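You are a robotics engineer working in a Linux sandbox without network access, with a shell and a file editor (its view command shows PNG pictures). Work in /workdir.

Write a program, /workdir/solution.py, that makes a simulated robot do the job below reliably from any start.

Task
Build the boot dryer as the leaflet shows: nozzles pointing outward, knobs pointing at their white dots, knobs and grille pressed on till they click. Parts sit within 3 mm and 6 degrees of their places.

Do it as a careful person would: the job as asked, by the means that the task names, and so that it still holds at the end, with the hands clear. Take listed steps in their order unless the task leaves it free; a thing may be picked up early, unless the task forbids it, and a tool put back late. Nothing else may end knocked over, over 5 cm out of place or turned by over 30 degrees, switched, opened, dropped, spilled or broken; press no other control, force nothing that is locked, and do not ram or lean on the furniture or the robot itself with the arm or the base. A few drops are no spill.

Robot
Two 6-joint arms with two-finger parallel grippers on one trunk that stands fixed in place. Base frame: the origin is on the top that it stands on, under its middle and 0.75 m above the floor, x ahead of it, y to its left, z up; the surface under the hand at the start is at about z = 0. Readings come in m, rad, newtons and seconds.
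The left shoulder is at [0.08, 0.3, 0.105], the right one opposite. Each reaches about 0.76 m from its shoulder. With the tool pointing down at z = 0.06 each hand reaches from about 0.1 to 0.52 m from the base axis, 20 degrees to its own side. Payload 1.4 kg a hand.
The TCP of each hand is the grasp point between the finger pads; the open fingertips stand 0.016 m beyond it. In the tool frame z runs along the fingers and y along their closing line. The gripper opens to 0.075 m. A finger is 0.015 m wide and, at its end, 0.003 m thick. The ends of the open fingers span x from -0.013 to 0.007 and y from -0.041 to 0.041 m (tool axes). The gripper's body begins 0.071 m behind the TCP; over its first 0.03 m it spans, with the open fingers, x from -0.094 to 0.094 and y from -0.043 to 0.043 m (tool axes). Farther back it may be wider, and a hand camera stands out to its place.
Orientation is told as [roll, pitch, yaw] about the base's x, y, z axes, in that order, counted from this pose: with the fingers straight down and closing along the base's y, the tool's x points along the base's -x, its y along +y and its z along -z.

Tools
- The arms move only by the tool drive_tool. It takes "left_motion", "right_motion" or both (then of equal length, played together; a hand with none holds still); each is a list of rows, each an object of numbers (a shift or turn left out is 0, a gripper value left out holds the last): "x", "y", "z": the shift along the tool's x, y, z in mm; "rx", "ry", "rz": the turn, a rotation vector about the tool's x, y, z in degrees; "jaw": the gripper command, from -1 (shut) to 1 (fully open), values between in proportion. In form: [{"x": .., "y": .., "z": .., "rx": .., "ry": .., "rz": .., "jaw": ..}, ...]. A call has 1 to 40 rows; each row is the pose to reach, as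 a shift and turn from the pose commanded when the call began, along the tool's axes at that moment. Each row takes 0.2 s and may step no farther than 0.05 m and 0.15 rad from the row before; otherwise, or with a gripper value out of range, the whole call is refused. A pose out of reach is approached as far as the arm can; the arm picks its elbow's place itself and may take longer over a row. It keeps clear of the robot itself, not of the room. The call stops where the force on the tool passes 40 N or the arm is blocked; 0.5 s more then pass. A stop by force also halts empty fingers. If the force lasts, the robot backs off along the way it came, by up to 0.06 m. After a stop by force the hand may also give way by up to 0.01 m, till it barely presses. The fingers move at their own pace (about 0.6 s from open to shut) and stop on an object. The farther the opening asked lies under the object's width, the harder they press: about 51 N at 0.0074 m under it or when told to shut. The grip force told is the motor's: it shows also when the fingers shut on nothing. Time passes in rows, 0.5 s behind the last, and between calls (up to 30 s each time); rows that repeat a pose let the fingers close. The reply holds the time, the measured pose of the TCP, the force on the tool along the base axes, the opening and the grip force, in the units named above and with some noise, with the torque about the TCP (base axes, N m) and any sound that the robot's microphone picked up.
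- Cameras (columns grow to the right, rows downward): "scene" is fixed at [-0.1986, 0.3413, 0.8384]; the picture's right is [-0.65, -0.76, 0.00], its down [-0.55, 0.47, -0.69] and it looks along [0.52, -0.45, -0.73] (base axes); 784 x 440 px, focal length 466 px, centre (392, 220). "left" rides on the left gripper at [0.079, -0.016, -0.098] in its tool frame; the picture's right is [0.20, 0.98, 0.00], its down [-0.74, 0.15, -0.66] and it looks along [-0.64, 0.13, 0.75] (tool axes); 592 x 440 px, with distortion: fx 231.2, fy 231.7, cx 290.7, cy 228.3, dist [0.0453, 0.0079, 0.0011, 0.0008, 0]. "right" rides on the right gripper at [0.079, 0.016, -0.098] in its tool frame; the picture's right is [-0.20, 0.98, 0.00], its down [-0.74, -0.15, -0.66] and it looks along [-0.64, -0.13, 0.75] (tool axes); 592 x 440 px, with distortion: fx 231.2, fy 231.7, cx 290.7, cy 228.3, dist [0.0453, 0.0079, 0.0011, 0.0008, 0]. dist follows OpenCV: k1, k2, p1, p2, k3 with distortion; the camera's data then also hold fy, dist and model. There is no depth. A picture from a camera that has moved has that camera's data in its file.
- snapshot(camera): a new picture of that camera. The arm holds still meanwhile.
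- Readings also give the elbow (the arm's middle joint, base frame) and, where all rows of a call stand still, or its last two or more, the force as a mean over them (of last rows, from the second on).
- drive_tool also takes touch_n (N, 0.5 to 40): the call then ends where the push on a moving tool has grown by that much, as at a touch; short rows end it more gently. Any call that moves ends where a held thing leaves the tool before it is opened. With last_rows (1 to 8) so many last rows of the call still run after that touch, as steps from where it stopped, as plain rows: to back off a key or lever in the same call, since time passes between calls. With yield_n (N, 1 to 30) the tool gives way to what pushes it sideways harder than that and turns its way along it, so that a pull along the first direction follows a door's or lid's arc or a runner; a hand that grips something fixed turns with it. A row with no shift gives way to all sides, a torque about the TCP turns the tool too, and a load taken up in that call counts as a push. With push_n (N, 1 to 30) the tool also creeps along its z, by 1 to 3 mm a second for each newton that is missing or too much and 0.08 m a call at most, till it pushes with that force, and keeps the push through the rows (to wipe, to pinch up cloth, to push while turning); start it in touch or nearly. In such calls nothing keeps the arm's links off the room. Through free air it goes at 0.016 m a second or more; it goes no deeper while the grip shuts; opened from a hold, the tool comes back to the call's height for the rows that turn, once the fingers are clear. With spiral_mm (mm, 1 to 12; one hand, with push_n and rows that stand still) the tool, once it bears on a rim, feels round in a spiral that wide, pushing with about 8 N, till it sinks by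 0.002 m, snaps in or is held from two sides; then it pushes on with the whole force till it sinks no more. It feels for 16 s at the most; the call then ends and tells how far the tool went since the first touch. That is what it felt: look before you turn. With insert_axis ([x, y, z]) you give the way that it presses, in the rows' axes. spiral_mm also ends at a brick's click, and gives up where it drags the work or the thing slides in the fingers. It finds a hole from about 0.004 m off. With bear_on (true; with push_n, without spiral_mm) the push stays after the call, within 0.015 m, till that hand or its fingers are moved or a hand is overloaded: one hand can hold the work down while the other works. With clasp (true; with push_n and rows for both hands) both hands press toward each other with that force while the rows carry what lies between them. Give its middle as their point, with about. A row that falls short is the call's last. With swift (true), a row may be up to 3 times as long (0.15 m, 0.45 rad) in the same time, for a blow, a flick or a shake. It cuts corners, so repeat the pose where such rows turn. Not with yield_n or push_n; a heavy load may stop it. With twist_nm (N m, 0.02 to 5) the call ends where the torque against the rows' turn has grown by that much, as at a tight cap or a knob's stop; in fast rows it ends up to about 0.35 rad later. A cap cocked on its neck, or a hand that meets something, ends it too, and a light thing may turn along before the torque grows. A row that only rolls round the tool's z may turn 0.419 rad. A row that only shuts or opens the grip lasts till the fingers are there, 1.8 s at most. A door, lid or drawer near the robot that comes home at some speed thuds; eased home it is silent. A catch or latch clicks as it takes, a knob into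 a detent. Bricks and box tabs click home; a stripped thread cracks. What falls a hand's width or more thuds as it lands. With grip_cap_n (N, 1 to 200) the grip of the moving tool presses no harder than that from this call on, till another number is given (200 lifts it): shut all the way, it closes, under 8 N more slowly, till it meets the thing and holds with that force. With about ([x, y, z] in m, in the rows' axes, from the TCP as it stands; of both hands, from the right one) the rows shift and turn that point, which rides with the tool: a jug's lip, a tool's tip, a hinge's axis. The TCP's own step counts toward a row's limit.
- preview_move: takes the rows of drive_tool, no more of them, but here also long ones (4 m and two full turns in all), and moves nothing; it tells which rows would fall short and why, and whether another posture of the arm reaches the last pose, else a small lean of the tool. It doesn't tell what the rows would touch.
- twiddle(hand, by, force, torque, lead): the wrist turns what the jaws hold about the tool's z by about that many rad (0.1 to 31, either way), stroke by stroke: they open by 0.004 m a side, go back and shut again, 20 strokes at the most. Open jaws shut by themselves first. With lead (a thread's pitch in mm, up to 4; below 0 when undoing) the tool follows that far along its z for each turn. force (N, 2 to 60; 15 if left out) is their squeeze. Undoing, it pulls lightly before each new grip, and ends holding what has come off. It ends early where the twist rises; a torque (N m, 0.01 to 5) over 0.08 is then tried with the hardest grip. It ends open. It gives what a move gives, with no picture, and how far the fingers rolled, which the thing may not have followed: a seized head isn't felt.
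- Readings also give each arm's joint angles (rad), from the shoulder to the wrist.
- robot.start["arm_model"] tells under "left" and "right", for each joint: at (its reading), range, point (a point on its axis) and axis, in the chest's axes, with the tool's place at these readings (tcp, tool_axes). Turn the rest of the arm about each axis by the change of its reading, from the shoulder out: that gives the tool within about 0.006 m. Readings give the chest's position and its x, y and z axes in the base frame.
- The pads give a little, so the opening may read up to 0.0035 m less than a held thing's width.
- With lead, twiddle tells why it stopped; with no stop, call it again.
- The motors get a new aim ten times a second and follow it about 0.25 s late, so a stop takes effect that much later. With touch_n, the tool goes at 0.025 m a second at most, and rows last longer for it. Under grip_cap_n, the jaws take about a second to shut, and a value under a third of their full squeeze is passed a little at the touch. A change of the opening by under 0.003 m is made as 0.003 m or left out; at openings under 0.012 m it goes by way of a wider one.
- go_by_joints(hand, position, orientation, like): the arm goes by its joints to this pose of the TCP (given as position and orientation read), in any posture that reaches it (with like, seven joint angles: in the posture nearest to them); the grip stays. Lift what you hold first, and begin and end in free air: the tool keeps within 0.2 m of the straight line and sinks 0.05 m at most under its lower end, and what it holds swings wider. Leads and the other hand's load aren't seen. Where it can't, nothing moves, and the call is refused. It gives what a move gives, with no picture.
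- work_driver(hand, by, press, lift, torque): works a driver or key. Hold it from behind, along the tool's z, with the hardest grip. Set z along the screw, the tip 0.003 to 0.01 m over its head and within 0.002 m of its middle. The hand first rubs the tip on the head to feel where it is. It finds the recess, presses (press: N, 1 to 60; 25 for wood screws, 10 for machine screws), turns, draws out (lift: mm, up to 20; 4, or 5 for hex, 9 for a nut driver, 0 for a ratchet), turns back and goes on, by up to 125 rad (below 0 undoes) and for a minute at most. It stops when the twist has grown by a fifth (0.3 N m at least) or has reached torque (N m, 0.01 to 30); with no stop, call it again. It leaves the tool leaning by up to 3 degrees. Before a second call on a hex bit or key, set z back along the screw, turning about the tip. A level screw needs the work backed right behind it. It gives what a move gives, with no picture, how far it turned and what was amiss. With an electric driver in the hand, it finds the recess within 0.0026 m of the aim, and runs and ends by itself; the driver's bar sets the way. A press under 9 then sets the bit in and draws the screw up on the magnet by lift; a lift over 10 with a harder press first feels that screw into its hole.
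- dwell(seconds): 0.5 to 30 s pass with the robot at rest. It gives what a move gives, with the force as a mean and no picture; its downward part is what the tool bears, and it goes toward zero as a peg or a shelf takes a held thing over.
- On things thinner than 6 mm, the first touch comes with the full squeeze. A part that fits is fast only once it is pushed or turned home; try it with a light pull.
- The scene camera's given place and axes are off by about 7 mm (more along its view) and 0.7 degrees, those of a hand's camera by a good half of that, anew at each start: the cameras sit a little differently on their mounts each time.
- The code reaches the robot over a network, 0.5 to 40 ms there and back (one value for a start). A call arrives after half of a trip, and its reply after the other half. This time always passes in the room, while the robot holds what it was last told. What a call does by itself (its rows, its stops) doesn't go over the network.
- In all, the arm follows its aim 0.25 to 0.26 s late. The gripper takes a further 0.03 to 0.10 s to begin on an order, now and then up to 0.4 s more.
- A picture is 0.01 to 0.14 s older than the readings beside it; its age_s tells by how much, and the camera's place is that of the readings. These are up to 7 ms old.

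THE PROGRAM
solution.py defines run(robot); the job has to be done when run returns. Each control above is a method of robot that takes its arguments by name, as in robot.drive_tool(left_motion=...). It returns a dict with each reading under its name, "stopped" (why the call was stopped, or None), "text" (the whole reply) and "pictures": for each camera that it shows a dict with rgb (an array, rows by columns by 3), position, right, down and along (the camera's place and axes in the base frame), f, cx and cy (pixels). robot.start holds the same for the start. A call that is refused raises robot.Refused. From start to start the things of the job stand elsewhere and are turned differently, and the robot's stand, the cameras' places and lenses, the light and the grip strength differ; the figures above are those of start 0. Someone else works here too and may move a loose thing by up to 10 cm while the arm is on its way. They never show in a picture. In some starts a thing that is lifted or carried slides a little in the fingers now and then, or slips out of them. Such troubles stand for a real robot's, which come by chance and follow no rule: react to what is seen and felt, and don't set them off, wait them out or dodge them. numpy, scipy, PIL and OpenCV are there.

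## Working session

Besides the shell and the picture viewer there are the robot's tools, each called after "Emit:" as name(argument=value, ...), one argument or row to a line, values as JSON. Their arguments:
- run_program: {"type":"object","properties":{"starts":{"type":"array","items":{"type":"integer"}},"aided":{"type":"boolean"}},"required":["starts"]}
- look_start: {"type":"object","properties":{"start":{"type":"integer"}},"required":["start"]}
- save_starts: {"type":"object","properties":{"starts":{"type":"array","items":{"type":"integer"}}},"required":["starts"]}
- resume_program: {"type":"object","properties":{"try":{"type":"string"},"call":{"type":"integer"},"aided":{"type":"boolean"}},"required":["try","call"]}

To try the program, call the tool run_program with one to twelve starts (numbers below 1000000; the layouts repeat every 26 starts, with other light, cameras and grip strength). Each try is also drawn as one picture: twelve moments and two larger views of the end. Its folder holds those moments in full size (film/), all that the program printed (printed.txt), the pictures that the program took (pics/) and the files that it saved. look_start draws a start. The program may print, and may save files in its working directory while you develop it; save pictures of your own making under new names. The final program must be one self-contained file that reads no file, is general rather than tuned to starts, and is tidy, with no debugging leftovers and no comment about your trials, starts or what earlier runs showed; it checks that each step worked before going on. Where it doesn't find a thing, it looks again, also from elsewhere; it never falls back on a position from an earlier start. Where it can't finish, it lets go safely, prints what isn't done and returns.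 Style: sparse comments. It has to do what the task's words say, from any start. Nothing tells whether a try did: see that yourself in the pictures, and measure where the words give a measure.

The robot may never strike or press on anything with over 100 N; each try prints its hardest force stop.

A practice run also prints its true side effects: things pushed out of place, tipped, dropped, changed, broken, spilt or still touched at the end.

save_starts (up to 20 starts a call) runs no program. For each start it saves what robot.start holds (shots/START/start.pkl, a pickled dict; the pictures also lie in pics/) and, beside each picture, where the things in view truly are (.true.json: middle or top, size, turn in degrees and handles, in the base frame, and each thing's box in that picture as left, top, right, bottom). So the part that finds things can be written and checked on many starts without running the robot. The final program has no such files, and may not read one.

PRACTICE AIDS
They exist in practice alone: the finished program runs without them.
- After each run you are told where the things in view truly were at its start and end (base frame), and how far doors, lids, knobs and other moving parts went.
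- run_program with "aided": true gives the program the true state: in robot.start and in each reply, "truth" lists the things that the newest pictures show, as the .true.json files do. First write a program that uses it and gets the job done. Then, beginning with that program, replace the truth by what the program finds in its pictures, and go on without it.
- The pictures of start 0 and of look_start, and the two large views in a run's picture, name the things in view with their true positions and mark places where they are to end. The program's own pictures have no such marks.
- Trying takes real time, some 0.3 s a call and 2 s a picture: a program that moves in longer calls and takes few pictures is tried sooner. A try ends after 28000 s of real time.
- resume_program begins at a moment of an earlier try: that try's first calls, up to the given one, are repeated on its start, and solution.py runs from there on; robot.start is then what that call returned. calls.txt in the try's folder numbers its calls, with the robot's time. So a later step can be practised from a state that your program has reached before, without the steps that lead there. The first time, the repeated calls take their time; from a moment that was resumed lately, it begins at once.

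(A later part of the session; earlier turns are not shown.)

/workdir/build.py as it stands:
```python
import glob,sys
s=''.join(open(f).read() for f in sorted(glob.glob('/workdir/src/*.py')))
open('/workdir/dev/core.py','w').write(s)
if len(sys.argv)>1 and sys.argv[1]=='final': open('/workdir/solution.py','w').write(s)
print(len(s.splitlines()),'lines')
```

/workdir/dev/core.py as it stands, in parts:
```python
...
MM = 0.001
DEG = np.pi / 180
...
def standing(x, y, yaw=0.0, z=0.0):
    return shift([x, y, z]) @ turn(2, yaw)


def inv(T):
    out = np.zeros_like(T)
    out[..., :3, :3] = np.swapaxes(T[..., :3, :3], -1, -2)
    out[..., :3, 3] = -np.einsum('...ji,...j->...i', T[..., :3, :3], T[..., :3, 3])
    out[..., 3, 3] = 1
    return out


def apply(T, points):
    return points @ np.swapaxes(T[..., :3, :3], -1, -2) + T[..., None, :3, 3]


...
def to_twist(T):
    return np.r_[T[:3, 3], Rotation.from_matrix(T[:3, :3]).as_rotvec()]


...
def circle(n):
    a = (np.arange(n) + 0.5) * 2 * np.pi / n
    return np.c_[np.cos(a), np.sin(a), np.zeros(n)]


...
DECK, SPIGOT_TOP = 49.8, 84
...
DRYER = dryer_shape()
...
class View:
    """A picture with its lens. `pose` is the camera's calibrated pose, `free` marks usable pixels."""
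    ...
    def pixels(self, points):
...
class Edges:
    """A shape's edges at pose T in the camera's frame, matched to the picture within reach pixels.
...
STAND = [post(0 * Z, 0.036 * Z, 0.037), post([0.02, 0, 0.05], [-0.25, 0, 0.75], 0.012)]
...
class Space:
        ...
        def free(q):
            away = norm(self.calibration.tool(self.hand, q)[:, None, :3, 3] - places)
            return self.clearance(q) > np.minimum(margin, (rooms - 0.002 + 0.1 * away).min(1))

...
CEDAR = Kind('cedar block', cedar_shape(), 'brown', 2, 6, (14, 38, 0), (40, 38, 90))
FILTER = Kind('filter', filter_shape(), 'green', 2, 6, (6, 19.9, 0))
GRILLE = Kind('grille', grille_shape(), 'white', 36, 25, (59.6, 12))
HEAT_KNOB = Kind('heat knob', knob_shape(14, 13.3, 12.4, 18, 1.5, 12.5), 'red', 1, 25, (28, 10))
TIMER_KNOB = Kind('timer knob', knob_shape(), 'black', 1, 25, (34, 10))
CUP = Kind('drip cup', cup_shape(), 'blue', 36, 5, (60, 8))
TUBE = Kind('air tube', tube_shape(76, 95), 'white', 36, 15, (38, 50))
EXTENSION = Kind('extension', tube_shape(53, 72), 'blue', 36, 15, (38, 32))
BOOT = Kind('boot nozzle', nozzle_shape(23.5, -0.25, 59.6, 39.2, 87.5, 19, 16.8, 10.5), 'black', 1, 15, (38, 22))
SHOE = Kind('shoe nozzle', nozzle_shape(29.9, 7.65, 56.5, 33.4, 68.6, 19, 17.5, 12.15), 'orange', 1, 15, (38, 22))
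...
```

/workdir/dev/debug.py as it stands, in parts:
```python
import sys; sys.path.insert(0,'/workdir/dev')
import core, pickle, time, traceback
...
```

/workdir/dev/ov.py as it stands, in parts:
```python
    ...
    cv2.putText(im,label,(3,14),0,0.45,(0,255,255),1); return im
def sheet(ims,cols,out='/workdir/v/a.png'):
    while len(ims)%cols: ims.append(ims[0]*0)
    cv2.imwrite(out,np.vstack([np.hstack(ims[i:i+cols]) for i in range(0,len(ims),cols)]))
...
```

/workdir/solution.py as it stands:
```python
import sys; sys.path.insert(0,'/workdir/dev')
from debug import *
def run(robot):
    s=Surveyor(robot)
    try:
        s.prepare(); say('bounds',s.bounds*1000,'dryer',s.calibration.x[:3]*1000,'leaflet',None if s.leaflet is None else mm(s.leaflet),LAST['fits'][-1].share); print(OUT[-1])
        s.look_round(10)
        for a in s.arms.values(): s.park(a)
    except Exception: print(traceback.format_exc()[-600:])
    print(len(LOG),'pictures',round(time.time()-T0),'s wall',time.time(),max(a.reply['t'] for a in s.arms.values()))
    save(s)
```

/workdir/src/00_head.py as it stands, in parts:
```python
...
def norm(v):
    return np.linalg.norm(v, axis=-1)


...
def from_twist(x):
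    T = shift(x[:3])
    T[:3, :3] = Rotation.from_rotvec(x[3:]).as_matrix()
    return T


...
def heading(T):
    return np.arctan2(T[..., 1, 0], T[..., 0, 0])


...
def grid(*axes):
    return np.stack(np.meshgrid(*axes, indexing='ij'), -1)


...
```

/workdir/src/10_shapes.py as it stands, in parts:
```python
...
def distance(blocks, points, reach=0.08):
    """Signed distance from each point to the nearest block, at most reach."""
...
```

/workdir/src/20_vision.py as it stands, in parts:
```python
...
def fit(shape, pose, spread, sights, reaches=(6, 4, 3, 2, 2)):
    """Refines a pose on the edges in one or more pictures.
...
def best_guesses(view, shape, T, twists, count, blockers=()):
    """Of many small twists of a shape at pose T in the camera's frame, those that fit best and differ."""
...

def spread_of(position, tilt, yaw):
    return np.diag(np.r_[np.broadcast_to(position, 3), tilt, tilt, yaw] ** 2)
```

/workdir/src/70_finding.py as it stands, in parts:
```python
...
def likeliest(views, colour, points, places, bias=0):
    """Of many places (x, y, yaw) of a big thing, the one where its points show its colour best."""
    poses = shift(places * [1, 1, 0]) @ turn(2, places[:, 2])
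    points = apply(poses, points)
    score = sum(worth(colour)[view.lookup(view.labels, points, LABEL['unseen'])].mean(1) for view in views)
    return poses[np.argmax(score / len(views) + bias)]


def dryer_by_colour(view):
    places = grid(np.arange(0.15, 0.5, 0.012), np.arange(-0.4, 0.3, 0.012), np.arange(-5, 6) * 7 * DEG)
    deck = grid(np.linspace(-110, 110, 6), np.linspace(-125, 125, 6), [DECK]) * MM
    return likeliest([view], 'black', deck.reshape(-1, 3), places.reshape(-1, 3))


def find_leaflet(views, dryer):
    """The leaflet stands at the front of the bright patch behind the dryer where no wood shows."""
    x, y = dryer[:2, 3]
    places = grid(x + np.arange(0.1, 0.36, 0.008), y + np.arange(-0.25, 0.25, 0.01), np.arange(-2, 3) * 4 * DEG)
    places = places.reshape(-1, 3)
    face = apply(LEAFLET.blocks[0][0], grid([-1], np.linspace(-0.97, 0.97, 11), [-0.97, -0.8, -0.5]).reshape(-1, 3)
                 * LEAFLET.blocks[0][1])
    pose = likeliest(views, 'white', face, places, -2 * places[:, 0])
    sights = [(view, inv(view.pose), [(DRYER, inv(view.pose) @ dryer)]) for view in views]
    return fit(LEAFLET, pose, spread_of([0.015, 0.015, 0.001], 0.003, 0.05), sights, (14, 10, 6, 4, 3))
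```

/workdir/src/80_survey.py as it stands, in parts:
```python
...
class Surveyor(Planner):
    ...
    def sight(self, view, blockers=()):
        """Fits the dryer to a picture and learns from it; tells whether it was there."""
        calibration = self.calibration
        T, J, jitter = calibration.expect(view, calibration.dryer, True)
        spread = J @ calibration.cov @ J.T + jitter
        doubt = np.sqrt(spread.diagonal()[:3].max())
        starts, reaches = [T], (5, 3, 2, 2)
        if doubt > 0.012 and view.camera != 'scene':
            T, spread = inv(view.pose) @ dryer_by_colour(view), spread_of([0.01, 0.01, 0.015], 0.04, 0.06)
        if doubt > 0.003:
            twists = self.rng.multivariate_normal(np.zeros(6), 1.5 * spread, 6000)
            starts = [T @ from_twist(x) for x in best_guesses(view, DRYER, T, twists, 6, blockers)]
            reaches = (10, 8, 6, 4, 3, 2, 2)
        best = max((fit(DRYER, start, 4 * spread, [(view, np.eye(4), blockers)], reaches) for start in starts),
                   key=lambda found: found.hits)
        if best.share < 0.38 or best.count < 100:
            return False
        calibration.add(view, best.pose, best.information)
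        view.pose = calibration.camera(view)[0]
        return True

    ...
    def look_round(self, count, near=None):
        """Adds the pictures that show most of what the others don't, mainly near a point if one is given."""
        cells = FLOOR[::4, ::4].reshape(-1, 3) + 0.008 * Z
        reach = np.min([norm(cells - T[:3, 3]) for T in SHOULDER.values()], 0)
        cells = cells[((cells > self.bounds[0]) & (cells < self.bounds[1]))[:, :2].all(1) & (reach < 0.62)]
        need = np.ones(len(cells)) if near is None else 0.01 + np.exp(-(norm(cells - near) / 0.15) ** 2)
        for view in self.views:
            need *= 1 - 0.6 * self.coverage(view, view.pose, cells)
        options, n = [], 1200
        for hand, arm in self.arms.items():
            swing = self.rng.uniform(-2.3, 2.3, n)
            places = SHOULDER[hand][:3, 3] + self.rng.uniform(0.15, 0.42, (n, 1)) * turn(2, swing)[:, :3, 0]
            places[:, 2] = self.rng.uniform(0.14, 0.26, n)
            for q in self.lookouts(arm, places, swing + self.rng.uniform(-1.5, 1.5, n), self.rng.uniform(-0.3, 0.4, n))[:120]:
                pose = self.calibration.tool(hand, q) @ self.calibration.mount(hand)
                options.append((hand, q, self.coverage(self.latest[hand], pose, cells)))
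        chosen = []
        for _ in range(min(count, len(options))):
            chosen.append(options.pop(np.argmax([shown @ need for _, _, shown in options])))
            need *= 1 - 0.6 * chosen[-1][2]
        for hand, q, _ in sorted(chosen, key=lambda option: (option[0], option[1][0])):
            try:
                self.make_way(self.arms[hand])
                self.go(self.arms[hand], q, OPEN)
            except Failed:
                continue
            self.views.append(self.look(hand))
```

```bash
cd /workdir; cat runs/011_start0/debug.txt; cat runs/011_start18/debug.txt | cut -c1-90 | head -18; cat > dev/load.py <<'E'
import sys; sys.path.insert(0,'/workdir/dev')
from core import *
import pickle,glob,json
np.set_printoptions(precision=1,suppress=True,linewidth=170)
def mm(T): return (to_twist(T)/np.repeat([MM,DEG],3)).round(1)
KINDS={k.name:k for k in (CEDAR,FILTER,GRILLE,HEAT_KNOB,TIMER_KNOB,CUP,TUBE,EXTENSION,BOOT,SHOE)}
def mk(e,final=True):
    R=e['read']; v=View(e['camera'],dict(rgb=e['rgb'],f=e['focal'][0],fy=e['focal'][1],cx=e['centre'][0]+.5,cy=e['centre'][1]+.5,dist=e['dist'],position=R[:3,3],right=R[:3,0],down=R[:3,1],along=R[:3,2]))
    v.pose=e['final' if final else 'pose']; v.free=np.unpackbits(e['free']).reshape(v.free.shape); v.q=e['q']; v.way=e['way']; v.gap=e['gap']; v.mount=e['mount']; v.used=e['used']; v.notes=e.get('notes',[])
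    return v
def load(run,final=True):
    d=pickle.load(open(f'/workdir/runs/{run}/log.pkl','rb')); d['views']=[mk(e,final) for e in d['views']]
    for i,v in enumerate(d['views']): v.n=i
    d['dryer']=standing(*d['x'][:3]); return d
def crop(v,shape,T,size=330,label='',draw=True,gamma=0.7,pad=1.25):
    uv=v.pixels(apply(T,shape.corners)); c=(uv.min(0)+uv.max(0))/2; w=max((uv.max(0)-uv.min(0)).max()*pad,40); s=size/w
    if v.camera!='scene': s=-s
    M=np.array([[s,0,size/2-s*c[0]],[0,s,size/2-s*c[1]]])
    im=cv2.warpAffine((255*(v.rgb[...,::-1]/255.)**gamma).astype('u1'),M,(size,size),flags=cv2.INTER_CUBIC)
    if draw:
        e=Edges(v,shape,T,2)
        for p,o,wt in zip(e.uv,e.offset,e.weight):
            q=M@np.r_[p,1]; cv2.circle(im,(int(q[0]*4),int(q[1]*4)),5,(0,255,0) if abs(o)<0.8 and wt>0.3 else (0,0,255),-1,cv2.LINE_AA,2)
    cv2.putText(im,label,(3,14),0,0.45,(0,255,255),1); return im
def sheet(ims,cols,out='/workdir/v/a.png'):
    ims=list(ims)
    while len(ims)%cols: ims.append(ims[0]*0)
    cv2.imwrite(out,np.vstack([np.hstack(ims[i:i+cols]) for i in range(0,len(ims),cols)]))
PAL=np.array([(120,170,200),(0,0,0),(255,255,255),(255,0,0),(0,200,0),(0,140,255),(40,60,130),(0,0,255),(255,0,255),(128,128,128)],'u1')
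def up(v,im): return im[::-1,::-1].copy() if v.camera!='scene' else cv2.resize(im,(592,440))
E
python3 - <<'E'
import sys; sys.path.insert(0,'/workdir/dev')
from load import *
d=load('011_start0'); ims=[]
for v in d['views'][17:]:
    ims.append(cv2.resize(up(v,v.rgb[...,::-1]),None,fx=.75,fy=.75,interpolation=cv2.INTER_AREA))
for v in d['views'][19:23]:
    ims.append(cv2.resize(up(v,PAL[v.labels]),None,fx=.75,fy=.75,interpolation=cv2.INTER_AREA))
sheet(ims,4)
E
```

```text
  sight 0 right True [  55.2 -224.6  -13.1    1.3    1.9   -0. ] 0.71 390
  sight 1 right False [ 13.7 -27.4 -15.3  -3.8   0.   -2.1] 0.17 483
  sight 2 right True [ 1.3 -3.8  2.3  1.3 -1.2  0.3] 0.59 560
  sight 3 right True [-2.7 -2.1 -4.9 -0.4  0.9 -0.3] 0.7 483
  sight 4 right True [-2.7  1.6 -0.2 -0.   0.   0.1] 0.64 478
  sight 5 right True [-0.7  1.4 -1.7  0.5  0.7  0.2] 0.64 576
  sight 6 right True [ 2.6  2.9  0.9  0.4 -0.3  0.1] 0.67 499
  sight 7 right True [-0.1  0.2  1.4  0.1 -0.1  0. ] 0.64 552
  sight 8 right True [ 0.7 -1.8 -0.6 -0.1 -0.  -0.1] 0.72 505
  sight 9 left False [  51.5 -110.7   24.6   -8.6    5.5   33.6] 0.23 510
  sight 10 left True [  2.8 -21.2  18.5  -2.2  -1.8   0.2] 0.6 565
  sight 11 left True [-3.3  2.8 -4.3  0.2  0.1 -0.3] 0.68 492
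  sight 12 left True [ 0.8 -1.8  5.5 -0.5 -0.2 -0.1] 0.66 504
  sight 13 left True [ 0.6  0.6 -2.3  0.   0.2  0.1] 0.6 570
  sight 14 left True [-0.6 -0.6  0.4 -0.1  0.1 -0.1] 0.65 536
  sight 15 left True [-0.1 -0.1  0.9 -0.   0.   0.1] 0.65 596
  sight 16 left True [-1.1 -0.3 -0.6  0.1  0.1 -0.1] 0.69 548
  sight 17 left True [ 0.5  0.4  0.1 -0.  -0.   0. ] 0.65 487
  sight 18 scene True [ 7.3 -2.9 -8.  -0.  -0.2  0. ] 0.59 618
bounds [[ -85. -785.    0.]
 [ 710.  370.    0.]] dryer [ 357.7 -231.5   36.6] leaflet [ 524.7 -216.4   -2.1    0.1   -0.    -2.9] 0.2782593037661931
  sight 0 right True [-0.9 92.1  3.8 -0.6 -0.5  5.9] 0.59 413
  sight 1 right True [ 7.2 -2.5  1.1 -0.2  0.5 -0.8] 0.61 528
  sight 2 right True [ 5.3 -2.2 -2.4  0.1 -0.3 -0.3] 0.59 573
  sight 3 right True [ 2.4  0.5  2.2  0.4 -0.  -0.4] 0.59 598
  sight 4 right True [ 0.7  0.1 -0.3  0.1 -0.2  0.1] 0.61 520
  sight 5 right True [-0.9 -0.4  0.3 -0.2  0.2 -0.1] 0.58 312
  sight 6 right True [-1.2 -1.1 -0.2  0.1  0.1  0.1] 0.61 505
  sight 7 right True [ 1.1 -1.6  0.  -0.1 -0.1 -0.1] 0.55 569
  sight 8 left True [-3.   5.5 -1.   1.6 -0.8 -1.6] 0.62 377
  sight 9 left False [136.  -14.    4.7  -1.3  -0.8   0. ] 0.26 496
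  sight 10 left False [137.3 -15.4   7.5  -1.   -2.6  -0. ] 0.26 525
  sight 11 left True [ -1.4 -17.3   3.9  -1.4  -0.6  -0.2] 0.67 510
  sight 12 left True [-1.6 -0.4  2.3 -0.4  0.3  0.4] 0.63 419
  sight 13 left True [ 2.   1.6 -0.3 -0.   0.1  0.3] 0.54 592
  sight 14 left True [-1.9  1.9 -0.9  0.1  0.   0.1] 0.6 489
  sight 15 left True [ 0.2  1.1  0.3  0.2 -0.1  0.1] 0.6 454
  sight 16 left True [-1.4 -0.   1.1 -0.   0.   0. ] 0.59 480
  sight 17 left True [ 0.   1.8 -1.8  0.3  0.2  0.4] 0.6 595
```

View /workdir/v/a.png

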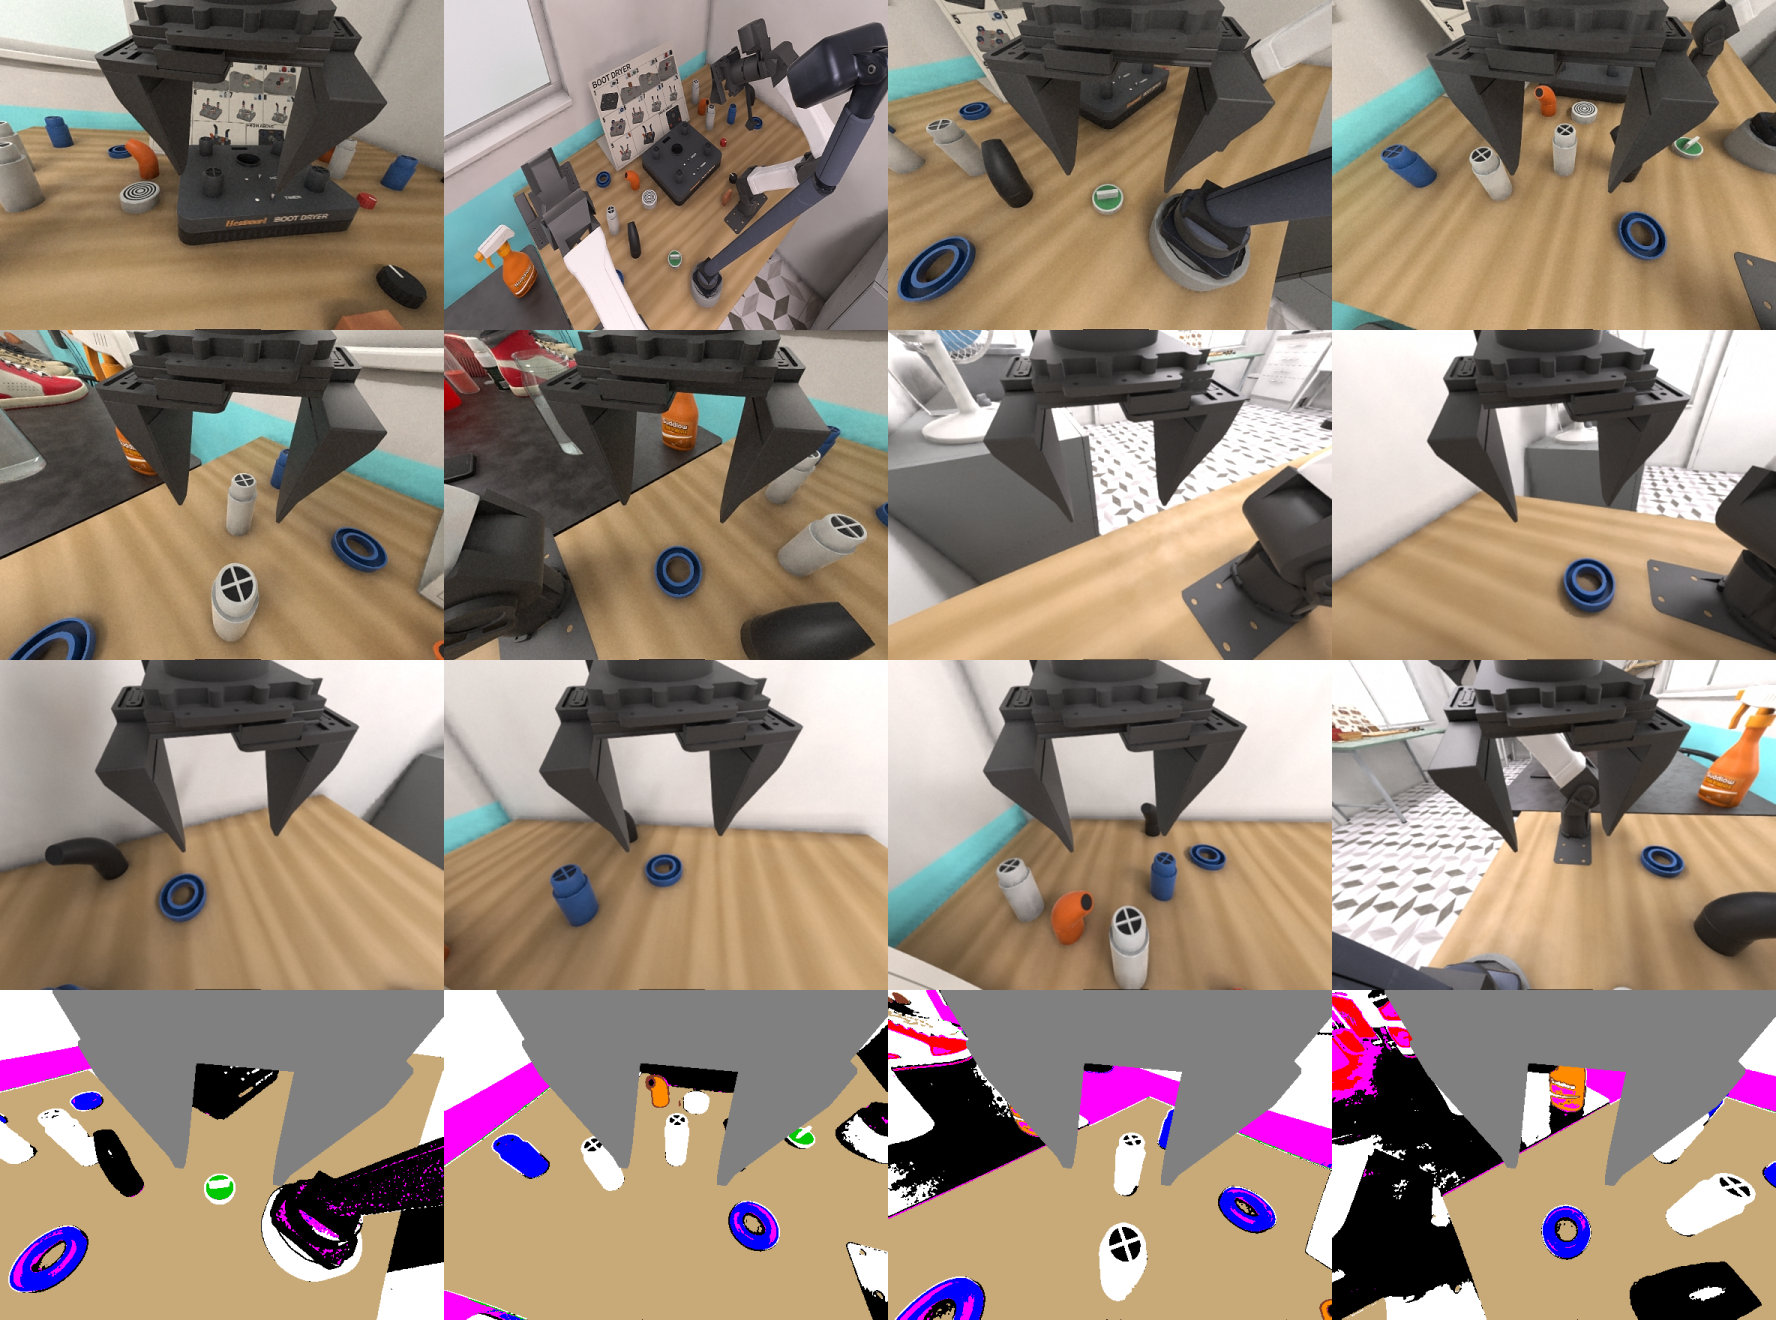

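```bash
cd /workdir; python3 - <<'E'
s=open('src/70_finding.py').read()
a=s.index('def dryer_by_colour'); b=s.index('def find_leaflet')
s=s[:a]+'''def dryer_by_colour(view, guess, doubt):
    steps = np.linspace(-1, 1, 31) * min(3 * doubt, 0.25)
    places = grid(steps, steps, np.arange(-5, 6) * min(7 * DEG, doubt)).reshape(-1, 3)
    deck = grid(np.linspace(-110, 110, 6), np.linspace(-125, 125, 6), [DECK]).reshape(-1, 3) * MM
    bias = -0.03 * (norm(places[:, :2]) / doubt) ** 2
    return likeliest([view], 'black', deck, places + [*guess[:2, 3], heading(guess)], bias)


'''+s[b:]
open('src/70_finding.py','w').write(s)
s=open('src/80_survey.py').read()
a=s.index("        starts, reaches = [T], (5, 3, 2, 2)"); b=s.index("        if best.share < 0.38")
s=s[:a]+'''        guesses = [(T, spread)]
        if doubt > 0.012 and view.camera != 'scene':
            dark = inv(view.pose) @ dryer_by_colour(view, calibration.dryer, doubt)
            guesses = [(dark, spread_of([0.01, 0.01, 0.015], 0.04, 0.06))] + guesses * (doubt < 0.04)
        best = max((search_fit(DRYER, view, *guess, self.rng, blockers) for guess in guesses), key=lambda f: f.hits)
'''+s[b:]
s=s.replace("& (reach < 0.62)]","& (reach < 0.62)]\n        cells = cells[(cells[:, 0] > -0.02) & (distance(STAND, cells) > 0.02)]")
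s=s.replace("guesses * (doubt < 0.04)","guesses * int(doubt < 0.04)")
open('src/80_survey.py','w').write(s)
s=open('src/20_vision.py').read()
s=s.replace('''def spread_of(''','''def search_fit(shape, view, T, spread, rng, blockers=()):
    """Fits a shape near pose T in the camera's frame, from several starts where that pose is unsure."""
    starts, reaches = [T], (5, 3, 2, 2)
    if np.sqrt(spread.diagonal()[:3].max()) * view.focal[0] / norm(T[:3, 3]) > 2.5:
        twists = rng.multivariate_normal(np.zeros(6), 1.5 * spread, 4000)
        starts += [T @ from_twist(x) for x in best_guesses(view, shape, T, twists, 5, blockers)]
        reaches = (8, 6, 4, 3, 2, 2)
    return max((fit(shape, start, 4 * spread, [(view, np.eye(4), blockers)], reaches) for start in starts),
               key=lambda found: found.hits)


def spread_of(''')
open('src/20_vision.py','w').write(s)
E
python3 build.py
```

```text
1431 lines
```

Emit:
run_program(
  starts=[27,31,34,35,36,38,39,41,43,45],
)

```text
start 27: the program ran to its end; ended at 113 s after 66 calls; force stops 0; side effects: none; picture: runs/012_start27/film.png
truly, at the start (base frame, m): boot dryer base middle [0.334, -0.008, 0.042], turned -90.0 degrees; dryer air filter middle [0.262, 0.3, 0.014], turned -107.0 degrees; cedar scent block middle [0.075, -0.157, 0.023], turned -24.0 degrees; drip cup middle [0.163, 0.492, 0.007], turned -160.0 degrees; long air tube middle [0.205, 0.376, 0.048], turned 133.0 degrees; shoe nozzle middle [0.401, 0.206, 0.04], turned -50.0 degrees; drip cup middle [0.52, -0.288, 0.007], turned 162.0 degrees; long air tube middle [0.115, -0.4, 0.048], turned 87.0 degrees; shoe nozzle middle [0.333, -0.247, 0.04], turned 6.0 degrees; drip cup middle [0.026, 0.157, 0.007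], turned 143.0 degrees; long air tube middle [0.53, 0.368, 0.048], turned -32.0 degrees; short extension tube middle [0.362, 0.404, 0.036], turned -73.0 degrees; boot nozzle middle [0.444, 0.342, 0.048], turned 144.0 degrees; drip cup middle [0.404, -0.522, 0.007], turned -23.0 degrees; long air tube middle [0.458, -0.37, 0.048], turned -91.0 degrees; short extension tube middle [0.38, -0.344, 0.036], turned 168.0 degrees
truly, at the end (base frame, m): boot dryer base middle [0.334, -0.008, 0.042], turned -90.0 degrees; dryer air filter middle [0.262, 0.3, 0.014], turned -107.0 degrees; cedar scent block middle [0.075, -0.157, 0.023], turned -24.0 degrees; drip cup middle [0.163, 0.492, 0.007], turned -160.0 degrees; long air tube middle [0.205, 0.376, 0.048], turned 133.0 degrees; shoe nozzle middle [0.401, 0.206, 0.04], turned -50.0 degrees; drip cup middle [0.52, -0.288, 0.007], turned 162.0 degrees; long air tube middle [0.115, -0.4, 0.048], turned 87.0 degrees; shoe nozzle middle [0.333, -0.247, 0.04], turned 6.0 degrees; long air tube middle [0.53, 0.368, 0.048], turned -32.0 degrees; short extension tube middle [0.362, 0.404, 0.036], turned -73.0 degrees; boot nozzle middle [0.444, 0.342, 0.048], turned 144.0 degrees; drip cup middle [0.404, -0.522, 0.007], turned -23.0 degrees; long air tube middle [0.458, -0.37, 0.048], turned -91.0 degrees; short extension tube middle [0.38, -0.344, 0.036], turned 168.0 degrees; boot nozzle middle [0.314, -0.377, 0.048], turned -93.0 degrees
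bounds [[ -85. -575.    0.]
 [ 720.  585.    0.]] dryer [333.2  -4.8   9.4] leaflet [518.7  54.5   3.    0.1   0.1  -0.4] 0.4946655920783367
27 pictures 83 s wall 1798206929.137765 112.6

start 31: the program ran to its end; ended at 112 s after 68 calls; force stops 0; side effects: none; picture: runs/012_start31/film.png
truly, at the start (base frame, m): boot dryer base middle [0.304, 0.098, 0.042], turned -95.0 degrees; dryer air filter middle [0.105, 0.46, 0.014], turned -174.0 degrees; cedar scent block middle [0.367, -0.396, 0.023], turned 8.0 degrees; drip cup middle [0.407, 0.32, 0.007], turned -62.0 degrees; long air tube middle [0.485, 0.294, 0.048], turned -90.0 degrees; shoe nozzle middle [0.325, 0.436, 0.04], turned -106.0 degrees; drip cup middle [0.158, -0.189, 0.007], turned -63.0 degrees; long air tube middle [0.48, 0.048, 0.048], turned 35.0 degrees; shoe nozzle middle [0.254, -0.095, 0.04], turned 6.0 degrees; drip cup middle [0.38, 0.541, 0.007], turned -3.0 degrees; long air tube middle [0.208, 0.388, 0.048], turned -136.0 degrees; short extension tube middle [0.554, 0.347, 0.036], turned -79.0 degrees; boot nozzle middle [0.491, 0.459, 0.048], turned -168.0 degrees; drip cup middle [0.446, -0.199, 0.007], turned 93.0 degrees; long air tube middle [0.48, 0.117, 0.048], turned 117.0 degrees; short extension tube middle [0.355, -0.34, 0.036], turned -70.0 degrees
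truly, at the end (base frame, m): boot dryer base middle [0.304, 0.098, 0.042], turned -95.0 degrees; dryer air filter middle [0.105, 0.46, 0.014], turned -174.0 degrees; cedar scent block middle [0.367, -0.396, 0.023], turned 8.0 degrees; drip cup middle [0.407, 0.32, 0.007], turned -62.0 degrees; long air tube middle [0.485, 0.294, 0.048], turned -90.0 degrees; shoe nozzle middle [0.325, 0.436, 0.04], turned -106.0 degrees; drip cup middle [0.158, -0.189, 0.007], turned -63.0 degrees; long air tube middle [0.48, 0.048, 0.048], turned 35.0 degrees; shoe nozzle middle [0.254, -0.095, 0.04], turned 6.0 degrees; drip cup middle [0.38, 0.541, 0.007], turned -3.0 degrees; long air tube middle [0.208, 0.388, 0.048], turned -136.0 degrees; short extension tube middle [0.554, 0.347, 0.036], turned -79.0 degrees; boot nozzle middle [0.491, 0.459, 0.048], turned -168.0 degrees; drip cup middle [0.446, -0.199, 0.007], turned 93.0 degrees; long air tube middle [0.48, 0.117, 0.048], turned 117.0 degrees; short extension tube middle [0.355, -0.34, 0.036], turned -70.0 degrees
bounds [[ -85. -455.    0.]
 [ 695.  680.    0.]] dryer [308.4 100.3 -63.3] leaflet [530.9  79.9   2.2  -0.4   0.1   0.3] 0.42139267722201573
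28 pictures 80 s wall 1798206942.3056445 111.9

start 34: the program ran to its end; ended at 112 s after 67 calls; force stops 0; side effects: none; picture: runs/012_start34/film.png
truly, at the start (base frame, m): boot dryer base middle [0.299, -0.206, 0.042], turned -85.0 degrees; dryer air filter middle [0.091, -0.024, 0.014], turned 148.0 degrees; cedar scent block middle [0.47, -0.614, 0.023], turned -139.0 degrees; drip cup middle [0.213, 0.104, 0.007], turned 71.0 degrees; long air tube middle [0.291, 0.177, 0.048], turned -165.0 degrees; shoe nozzle middle [0.449, 0.047, 0.04], turned -5.0 degrees; drip cup middle [0.118, -0.524, 0.007], turned -71.0 degrees; long air tube middle [0.49, -0.53, 0.048], turned -78.0 degrees; shoe nozzle middle [0.327, -0.446, 0.04], turned -165.0 degrees; drip cup middle [0.333, 0.287, 0.007], turned 109.0 degrees; long air tube middle [0.439, -0.017, 0.048], turned 123.0 degrees; short extension tube middle [0.527, 0.103, 0.036], turned -98.0 degrees; boot nozzle middle [0.397, 0.155, 0.048], turned -7.0 degrees; drip cup middle [0.264, -0.662, 0.007], turned -38.0 degrees; long air tube middle [0.615, -0.528, 0.048], turned 114.0 degrees; short extension tube middle [0.314, -0.536, 0.036], turned -126.0 degrees
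truly, at the end (base frame, m): boot dryer base middle [0.299, -0.206, 0.042], turned -85.0 degrees; dryer air filter middle [0.091, -0.024, 0.014], turned 148.0 degrees; cedar scent block middle [0.47, -0.614, 0.023], turned -139.0 degrees; drip cup middle [0.213, 0.104, 0.007], turned 71.0 degrees; long air tube middle [0.291, 0.177, 0.048], turned -165.0 degrees; shoe nozzle middle [0.449, 0.047, 0.04], turned -5.0 degrees; drip cup middle [0.118, -0.524, 0.007], turned -71.0 degrees; long air tube middle [0.49, -0.53, 0.048], turned -78.0 degrees; shoe nozzle middle [0.327, -0.446, 0.04], turned -165.0 degrees; drip cup middle [0.333, 0.287, 0.007], turned 109.0 degrees; long air tube middle [0.439, -0.017, 0.048], turned 123.0 degrees; short extension tube middle [0.527, 0.103, 0.036], turned -98.0 degrees; boot nozzle middle [0.397, 0.155, 0.048], turned -7.0 degrees; drip cup middle [0.264, -0.662, 0.007], turned -38.0 degrees; long air tube middle [0.615, -0.528, 0.048], turned 114.0 degrees; short extension tube middle [0.314, -0.536, 0.036], turned -126.0 degrees
bounds [[-100. -825.    0.]
 [ 690.  335.    0.]] dryer [ 298.4 -211.3   81.4] leaflet [ 522.1 -241.9    2.    -0.1    0.3   -1.3] 0.5025576522468133
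27 pictures 87 s wall 1798206936.0681152 112.1

start 35: the program ran to its end; ended at 111 s after 65 calls; force stops 0; side effects: none; picture: runs/012_start35/film.png
truly, at the start (base frame, m): boot dryer base middle [0.304, -0.211, 0.042], turned -90.0 degrees; dryer air filter middle [0.024, 0.123, 0.014], turned -138.0 degrees; cedar scent block middle [0.488, -0.474, 0.023], turned 33.0 degrees; drip cup middle [0.266, 0.018, 0.007], turned 158.0 degrees; long air tube middle [0.472, -0.273, 0.048], turned 56.0 degrees; drip cup middle [0.11, -0.511, 0.007], turned -73.0 degrees; long air tube middle [0.625, -0.501, 0.048], turned -95.0 degrees; shoe nozzle middle [0.377, -0.568, 0.04], turned 73.0 degrees; drip cup middle [0.183, 0.139, 0.007], turned 13.0 degrees; long air tube middle [0.295, 0.2, 0.048], turned -101.0 degrees; short extension tube middle [0.516, 0.089, 0.036], turned 123.0 degrees; boot nozzle middle [0.418, 0.207, 0.048], turned -24.0 degrees; drip cup middle [0.239, -0.523, 0.007], turned 93.0 degrees; long air tube middle [0.486, -0.533, 0.048], turned -84.0 degrees; short extension tube middle [0.33, -0.428, 0.036], turned 91.0 degrees; boot nozzle middle [0.364, -0.657, 0.048], turned -58.0 degrees
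truly, at the end (base frame, m): boot dryer base middle [0.304, -0.211, 0.042], turned -90.0 degrees; cedar scent block middle [0.488, -0.474, 0.023], turned 33.0 degrees; drip cup middle [0.266, 0.018, 0.007], turned 158.0 degrees; long air tube middle [0.472, -0.273, 0.048], turned 56.0 degrees; shoe nozzle middle [0.333, 0.119, 0.04], turned -7.0 degrees; long air tube middle [0.625, -0.501, 0.048], turned -95.0 degrees; shoe nozzle middle [0.377, -0.568, 0.04], turned 73.0 degrees; drip cup middle [0.183, 0.139, 0.007], turned 13.0 degrees; long air tube middle [0.295, 0.2, 0.048], turned -101.0 degrees; short extension tube middle [0.516, 0.089, 0.036], turned 123.0 degrees; boot nozzle middle [0.418, 0.207, 0.048], turned -24.0 degrees; drip cup middle [0.239, -0.523, 0.007], turned 93.0 degrees; long air tube middle [0.486, -0.533, 0.048], turned -84.0 degrees; short extension tube middle [0.33, -0.428, 0.036], turned 91.0 degrees; boot nozzle middle [0.364, -0.657, 0.048], turned -58.0 degrees; dryer intake grille middle [0.393, -0.002, 0.011], turned 168.0 degrees
bounds [[-100. -820.    0.]
 [ 710.  365.    0.]] dryer [ 297.5 -211.5  -11.5] leaflet [ 519.1 -218.     2.6   -0.1    0.3   -0.4] 0.4597981830838429
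27 pictures 84 s wall 1798206946.5676599 111.2

start 36: the program ran to its end; ended at 112 s after 70 calls; force stops 0; side effects: none; picture: runs/012_start36/film.png
truly, at the start (base frame, m): boot dryer base middle [0.271, -0.092, 0.042], turned -80.0 degrees; dryer air filter middle [0.165, 0.309, 0.014], turned -19.0 degrees; cedar scent block middle [0.251, -0.544, 0.023], turned -145.0 degrees; drip cup middle [0.302, 0.212, 0.007], turned 83.0 degrees; long air tube middle [0.651, 0.194, 0.048], turned -133.0 degrees; shoe nozzle middle [0.284, 0.118, 0.04], turned -180.0 degrees; drip cup middle [0.132, -0.432, 0.007], turned 84.0 degrees; long air tube middle [0.475, -0.006, 0.048], turned -118.0 degrees; shoe nozzle middle [0.328, -0.428, 0.04], turned 46.0 degrees; drip cup middle [0.456, 0.219, 0.007], turned -126.0 degrees; long air tube middle [0.546, 0.235, 0.048], turned -174.0 degrees; short extension tube middle [0.666, 0.269, 0.036], turned -43.0 degrees; boot nozzle middle [0.291, 0.358, 0.048], turned 13.0 degrees; drip cup middle [0.472, -0.542, 0.007], turned -19.0 degrees; long air tube middle [0.594, -0.37, 0.048], turned -111.0 degrees; short extension tube middle [0.426, -0.443, 0.036], turned 114.0 degrees
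truly, at the end (base frame, m): boot dryer base middle [0.271, -0.092, 0.042], turned -80.0 degrees; dryer air filter middle [0.165, 0.309, 0.014], turned -19.0 degrees; cedar scent block middle [0.251, -0.544, 0.023], turned -145.0 degrees; drip cup middle [0.302, 0.212, 0.007], turned 83.0 degrees; long air tube middle [0.651, 0.194, 0.048], turned -133.0 degrees; shoe nozzle middle [0.284, 0.118, 0.04], turned -180.0 degrees; drip cup middle [0.132, -0.432, 0.007], turned 84.0 degrees; long air tube middle [0.475, -0.006, 0.048], turned -118.0 degrees; shoe nozzle middle [0.328, -0.428, 0.04], turned 46.0 degrees; drip cup middle [0.456, 0.219, 0.007], turned -126.0 degrees; long air tube middle [0.546, 0.235, 0.048], turned -174.0 degrees; short extension tube middle [0.666, 0.269, 0.036], turned -43.0 degrees; boot nozzle middle [0.291, 0.358, 0.048], turned 13.0 degrees; drip cup middle [0.472, -0.542, 0.007], turned -19.0 degrees; long air tube middle [0.594, -0.37, 0.048], turned -111.0 degrees; short extension tube middle [0.426, -0.443, 0.036], turned 114.0 degrees
bounds [[-100. -715.    0.]
 [ 710.  480.    0.]] dryer [262.8 -96.2 174.7] leaflet [ 517.3 -121.1    2.9   -0.1    0.2   -0. ] 0.4131582895131515
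29 pictures 83 s wall 1798206913.6515303 112.5

start 38: the program ran to its end; ended at 112 s after 70 calls; force stops 0; side effects: none; picture: runs/012_start38/film.png
truly, at the start (base frame, m): boot dryer base middle [0.301, -0.188, 0.042], turned -96.0 degrees; dryer air filter middle [0.162, 0.02, 0.014], turned 40.0 degrees; cedar scent block middle [0.417, -0.65, 0.023], turned 20.0 degrees; drip cup middle [0.618, 0.076, 0.007], turned 154.0 degrees; long air tube middle [0.452, 0.129, 0.048], turned -57.0 degrees; shoe nozzle middle [0.333, 0.102, 0.04], turned -135.0 degrees; drip cup middle [0.141, -0.492, 0.007], turned -74.0 degrees; long air tube middle [0.483, -0.16, 0.048], turned -93.0 degrees; shoe nozzle middle [0.339, -0.513, 0.04], turned 176.0 degrees; drip cup middle [0.129, 0.201, 0.007], turned 89.0 degrees; long air tube middle [0.238, 0.058, 0.048], turned -39.0 degrees; short extension tube middle [0.536, 0.068, 0.036], turned 118.0 degrees; boot nozzle middle [0.357, 0.217, 0.048], turned -126.0 degrees; drip cup middle [0.189, -0.638, 0.007], turned -154.0 degrees; long air tube middle [0.643, -0.551, 0.048], turned 13.0 degrees; short extension tube middle [0.347, -0.569, 0.036], turned -92.0 degrees
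truly, at the end (base frame, m): boot dryer base middle [0.301, -0.188, 0.042], turned -96.0 degrees; dryer air filter middle [0.162, 0.02, 0.014], turned 40.0 degrees; cedar scent block middle [0.417, -0.65, 0.023], turned 20.0 degrees; drip cup middle [0.618, 0.076, 0.007], turned 154.0 degrees; long air tube middle [0.452, 0.129, 0.048], turned -57.0 degrees; shoe nozzle middle [0.333, 0.102, 0.04], turned -135.0 degrees; drip cup middle [0.141, -0.492, 0.007], turned -74.0 degrees; long air tube middle [0.483, -0.16, 0.048], turned -93.0 degrees; shoe nozzle middle [0.339, -0.513, 0.04], turned 176.0 degrees; drip cup middle [0.129, 0.201, 0.007], turned 89.0 degrees; long air tube middle [0.238, 0.058, 0.048], turned -39.0 degrees; short extension tube middle [0.536, 0.068, 0.036], turned 118.0 degrees; boot nozzle middle [0.357, 0.217, 0.048], turned -126.0 degrees; drip cup middle [0.189, -0.638, 0.007], turned -154.0 degrees; long air tube middle [0.643, -0.551, 0.048], turned 13.0 degrees; short extension tube middle [0.347, -0.569, 0.036], turned -92.0 degrees
bounds [[ -80.  -806.3    0. ]
 [ 715.   355.     0. ]] dryer [ 300.9 -188.8 -117.2] leaflet [ 523.5 -217.8    3.6    0.     0.3   -0.2] 0.5050954089592213
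30 pictures 92 s wall 1798206924.6276658 112.1

start 39: the program ran to its end; ended at 115 s after 67 calls; force stops 0; side effects: none; picture: runs/012_start39/film.png
truly, at the start (base frame, m): boot dryer base middle [0.29, -0.218, 0.042], turned -99.0 degrees; dryer air filter middle [0.256, 0.007, 0.014], turned 82.0 degrees; cedar scent block middle [0.543, -0.532, 0.023], turned 89.0 degrees; drip cup middle [0.381, 0.135, 0.007], turned -91.0 degrees; long air tube middle [0.48, -0.075, 0.048], turned 11.0 degrees; shoe nozzle middle [0.467, 0.063, 0.04], turned 16.0 degrees; drip cup middle [0.122, -0.577, 0.007], turned -15.0 degrees; long air tube middle [0.478, -0.322, 0.048], turned -56.0 degrees; shoe nozzle middle [0.422, -0.503, 0.04], turned -166.0 degrees; drip cup middle [0.247, 0.113, 0.007], turned -59.0 degrees; long air tube middle [0.304, 0.205, 0.048], turned 164.0 degrees; short extension tube middle [0.154, 0.232, 0.036], turned -35.0 degrees; boot nozzle middle [0.478, 0.148, 0.048], turned 179.0 degrees; drip cup middle [0.191, -0.711, 0.007], turned -92.0 degrees; long air tube middle [0.387, -0.662, 0.048], turned 90.0 degrees; short extension tube middle [0.625, -0.576, 0.036], turned -122.0 degrees
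truly, at the end (base frame, m): boot dryer base middle [0.29, -0.218, 0.042], turned -99.0 degrees; dryer air filter middle [0.256, 0.007, 0.014], turned 82.0 degrees; cedar scent block middle [0.543, -0.532, 0.023], turned 89.0 degrees; drip cup middle [0.381, 0.135, 0.007], turned -91.0 degrees; long air tube middle [0.48, -0.075, 0.048], turned 11.0 degrees; shoe nozzle middle [0.467, 0.063, 0.04], turned 16.0 degrees; drip cup middle [0.122, -0.577, 0.007], turned -15.0 degrees; long air tube middle [0.478, -0.322, 0.048], turned -56.0 degrees; shoe nozzle middle [0.422, -0.503, 0.04], turned -166.0 degrees; drip cup middle [0.247, 0.113, 0.007], turned -59.0 degrees; long air tube middle [0.304, 0.205, 0.048], turned 164.0 degrees; short extension tube middle [0.154, 0.232, 0.036], turned -35.0 degrees; boot nozzle middle [0.478, 0.148, 0.048], turned 179.0 degrees; drip cup middle [0.191, -0.711, 0.007], turned -92.0 degrees; long air tube middle [0.387, -0.662, 0.048], turned 90.0 degrees; short extension tube middle [0.625, -0.576, 0.036], turned -122.0 degrees
bounds [[ -65. -795.    0.]
 [ 740.  375.    0.]] dryer [ 284.1 -216.1 -145.9] leaflet [ 523.5 -237.4    3.    -0.1    0.4   -0.3] 0.43883542408063186
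27 pictures 90 s wall 1798206935.9216197 114.8

start 41: the program ran to its end; ended at 123 s after 77 calls; force stops 0; side effects: none; picture: runs/012_start41/film.png
truly, at the start (base frame, m): boot dryer base middle [0.246, -0.007, 0.042], turned -84.0 degrees; dryer air filter middle [0.441, 0.292, 0.014], turned -62.0 degrees; cedar scent block middle [-0.017, -0.281, 0.023], turned 131.0 degrees; drip cup middle [-0.051, 0.192, 0.007], turned -34.0 degrees; long air tube middle [0.512, 0.261, 0.048], turned -12.0 degrees; shoe nozzle middle [0.265, 0.329, 0.04], turned 83.0 degrees; drip cup middle [0.376, -0.313, 0.007], turned -93.0 degrees; long air tube middle [0.359, -0.198, 0.048], turned 105.0 degrees; drip cup middle [0.133, 0.399, 0.007], turned 91.0 degrees; long air tube middle [0.346, 0.201, 0.048], turned -35.0 degrees; short extension tube middle [0.149, 0.312, 0.036], turned -124.0 degrees; boot nozzle middle [0.405, 0.439, 0.048], turned 36.0 degrees; drip cup middle [0.251, -0.44, 0.007], turned 91.0 degrees; long air tube middle [0.477, -0.329, 0.048], turned 132.0 degrees; short extension tube middle [0.187, -0.262, 0.036], turned 166.0 degrees; boot nozzle middle [0.128, -0.466, 0.048], turned 173.0 degrees
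truly, at the end (base frame, m): boot dryer base middle [0.246, -0.007, 0.042], turned -84.0 degrees; dryer air filter middle [0.441, 0.292, 0.014], turned -62.0 degrees; cedar scent block middle [-0.017, -0.281, 0.023], turned 131.0 degrees; drip cup middle [-0.051, 0.192, 0.007], turned -34.0 degrees; long air tube middle [0.512, 0.261, 0.048], turned -12.0 degrees; shoe nozzle middle [0.265, 0.329, 0.04], turned 83.0 degrees; drip cup middle [0.376, -0.313, 0.007], turned -93.0 degrees; long air tube middle [0.359, -0.198, 0.048], turned 105.0 degrees; shoe nozzle middle [0.222, -0.354, 0.04], turned 31.0 degrees; drip cup middle [0.133, 0.399, 0.007], turned 91.0 degrees; long air tube middle [0.346, 0.201, 0.048], turned -35.0 degrees; short extension tube middle [0.149, 0.312, 0.036], turned -124.0 degrees; boot nozzle middle [0.405, 0.439, 0.048], turned 36.0 degrees; long air tube middle [0.477, -0.329, 0.048], turned 132.0 degrees; short extension tube middle [0.187, -0.262, 0.036], turned 166.0 degrees; dryer intake grille middle [0.153, 0.225, 0.011], turned -76.0 degrees
bounds [[-100. -600.    0.]
 [ 595.  570.    0.]] dryer [232.5  -7.7  86. ] leaflet [396.3  -0.8  -0.3   0.1   0.2  -0.9] 0.3568287873202352
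32 pictures 91 s wall 1798206920.7047734 122.9

start 43: the program ran to its end; ended at 115 s after 69 calls; force stops 0; side effects: none; picture: runs/012_start43/film.png
truly, at the start (base frame, m): boot dryer base middle [0.287, -0.252, 0.042], turned -81.0 degrees; dryer air filter middle [0.054, -0.127, 0.014], turned -50.0 degrees; cedar scent block middle [0.434, -0.695, 0.023], turned -40.0 degrees; drip cup middle [0.352, 0.218, 0.007], turned -134.0 degrees; long air tube middle [0.195, 0.058, 0.048], turned -97.0 degrees; shoe nozzle middle [0.421, 0.021, 0.04], turned -107.0 degrees; drip cup middle [0.608, -0.576, 0.007], turned 4.0 degrees; long air tube middle [0.473, -0.495, 0.048], turned 67.0 degrees; shoe nozzle middle [0.366, -0.472, 0.04], turned -6.0 degrees; drip cup middle [0.458, 0.254, 0.007], turned -73.0 degrees; long air tube middle [0.389, 0.096, 0.048], turned -174.0 degrees; short extension tube middle [0.436, -0.057, 0.036], turned -79.0 degrees; boot nozzle middle [0.254, 0.193, 0.048], turned 96.0 degrees; drip cup middle [0.304, -0.708, 0.007], turned 52.0 degrees; long air tube middle [0.255, -0.526, 0.048], turned 56.0 degrees; short extension tube middle [0.468, -0.392, 0.036], turned 84.0 degrees
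truly, at the end (base frame, m): boot dryer base middle [0.287, -0.252, 0.042], turned -81.0 degrees; dryer air filter middle [0.054, -0.127, 0.014], turned -50.0 degrees; cedar scent block middle [0.434, -0.695, 0.023], turned -40.0 degrees; drip cup middle [0.352, 0.218, 0.007], turned -134.0 degrees; long air tube middle [0.195, 0.058, 0.048], turned -97.0 degrees; shoe nozzle middle [0.421, 0.021, 0.04], turned -107.0 degrees; drip cup middle [0.608, -0.576, 0.007], turned 4.0 degrees; long air tube middle [0.473, -0.495, 0.048], turned 67.0 degrees; shoe nozzle middle [0.366, -0.472, 0.04], turned -6.0 degrees; drip cup middle [0.458, 0.254, 0.007], turned -73.0 degrees; long air tube middle [0.389, 0.096, 0.048], turned -174.0 degrees; short extension tube middle [0.436, -0.057, 0.036], turned -79.0 degrees; boot nozzle middle [0.254, 0.193, 0.048], turned 96.0 degrees; drip cup middle [0.304, -0.708, 0.007], turned 52.0 degrees; long air tube middle [0.255, -0.526, 0.048], turned 56.0 degrees; short extension tube middle [0.468, -0.392, 0.036], turned 84.0 degrees
bounds [[ -95. -785.    0.]
 [ 705.  375.    0.]] dryer [ 276.6 -251.9  153. ] leaflet [ 509.6 -252.3    2.8    0.2    0.2   -0.6] 0.4554547350677334
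27 pictures 88 s wall 1798206934.494215 114.5

start 45: the program ran to its end; ended at 110 s after 63 calls; force stops 0; side effects: none; picture: runs/012_start45/film.png
truly, at the start (base frame, m): boot dryer base middle [0.299, 0.093, 0.042], turned -98.0 degrees; dryer air filter middle [0.36, 0.566, 0.014], turned -88.0 degrees; cedar scent block middle [0.169, -0.131, 0.023], turned -100.0 degrees; drip cup middle [0.569, 0.388, 0.007], turned 152.0 degrees; long air tube middle [0.478, 0.414, 0.048], turned 2.0 degrees; shoe nozzle middle [0.362, 0.454, 0.04], turned -89.0 degrees; drip cup middle [0.229, -0.268, 0.007], turned 33.0 degrees; long air tube middle [0.448, -0.293, 0.048], turned 131.0 degrees; shoe nozzle middle [0.319, -0.185, 0.04], turned -53.0 degrees; drip cup middle [0.09, 0.521, 0.007], turned -90.0 degrees; long air tube middle [0.603, 0.482, 0.048], turned -53.0 degrees; short extension tube middle [0.289, 0.513, 0.036], turned -79.0 degrees; boot nozzle middle [0.286, 0.383, 0.048], turned -90.0 degrees; drip cup middle [0.164, -0.379, 0.007], turned 147.0 degrees; long air tube middle [0.098, -0.121, 0.048], turned -33.0 degrees; short extension tube middle [0.313, -0.289, 0.036], turned 178.0 degrees
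truly, at the end (base frame, m): boot dryer base middle [0.299, 0.093, 0.042], turned -98.0 degrees; dryer air filter middle [0.36, 0.566, 0.014], turned -88.0 degrees; cedar scent block middle [0.169, -0.131, 0.023], turned -100.0 degrees; drip cup middle [0.569, 0.388, 0.007], turned 152.0 degrees; long air tube middle [0.478, 0.414, 0.048], turned 2.0 degrees; shoe nozzle middle [0.362, 0.454, 0.04], turned -89.0 degrees; drip cup middle [0.229, -0.268, 0.007], turned 33.0 degrees; long air tube middle [0.448, -0.293, 0.048], turned 131.0 degrees; shoe nozzle middle [0.319, -0.185, 0.04], turned -53.0 degrees; drip cup middle [0.09, 0.521, 0.007], turned -90.0 degrees; long air tube middle [0.603, 0.482, 0.048], turned -53.0 degrees; short extension tube middle [0.289, 0.513, 0.036], turned -79.0 degrees; boot nozzle middle [0.286, 0.383, 0.048], turned -90.0 degrees; drip cup middle [0.164, -0.379, 0.007], turned 147.0 degrees; long air tube middle [0.098, -0.121, 0.048], turned -33.0 degrees; short extension tube middle [0.313, -0.289, 0.036], turned 178.0 degrees
bounds [[ -90. -465.    0.]
 [ 700.  680.    0.]] dryer [ 309.8   90.6 -130. ] leaflet [524.5  67.3   2.7  -0.2   0.3   5. ] 0.5249700396758813
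27 pictures 80 s wall 1798206910.050346 109.6
```

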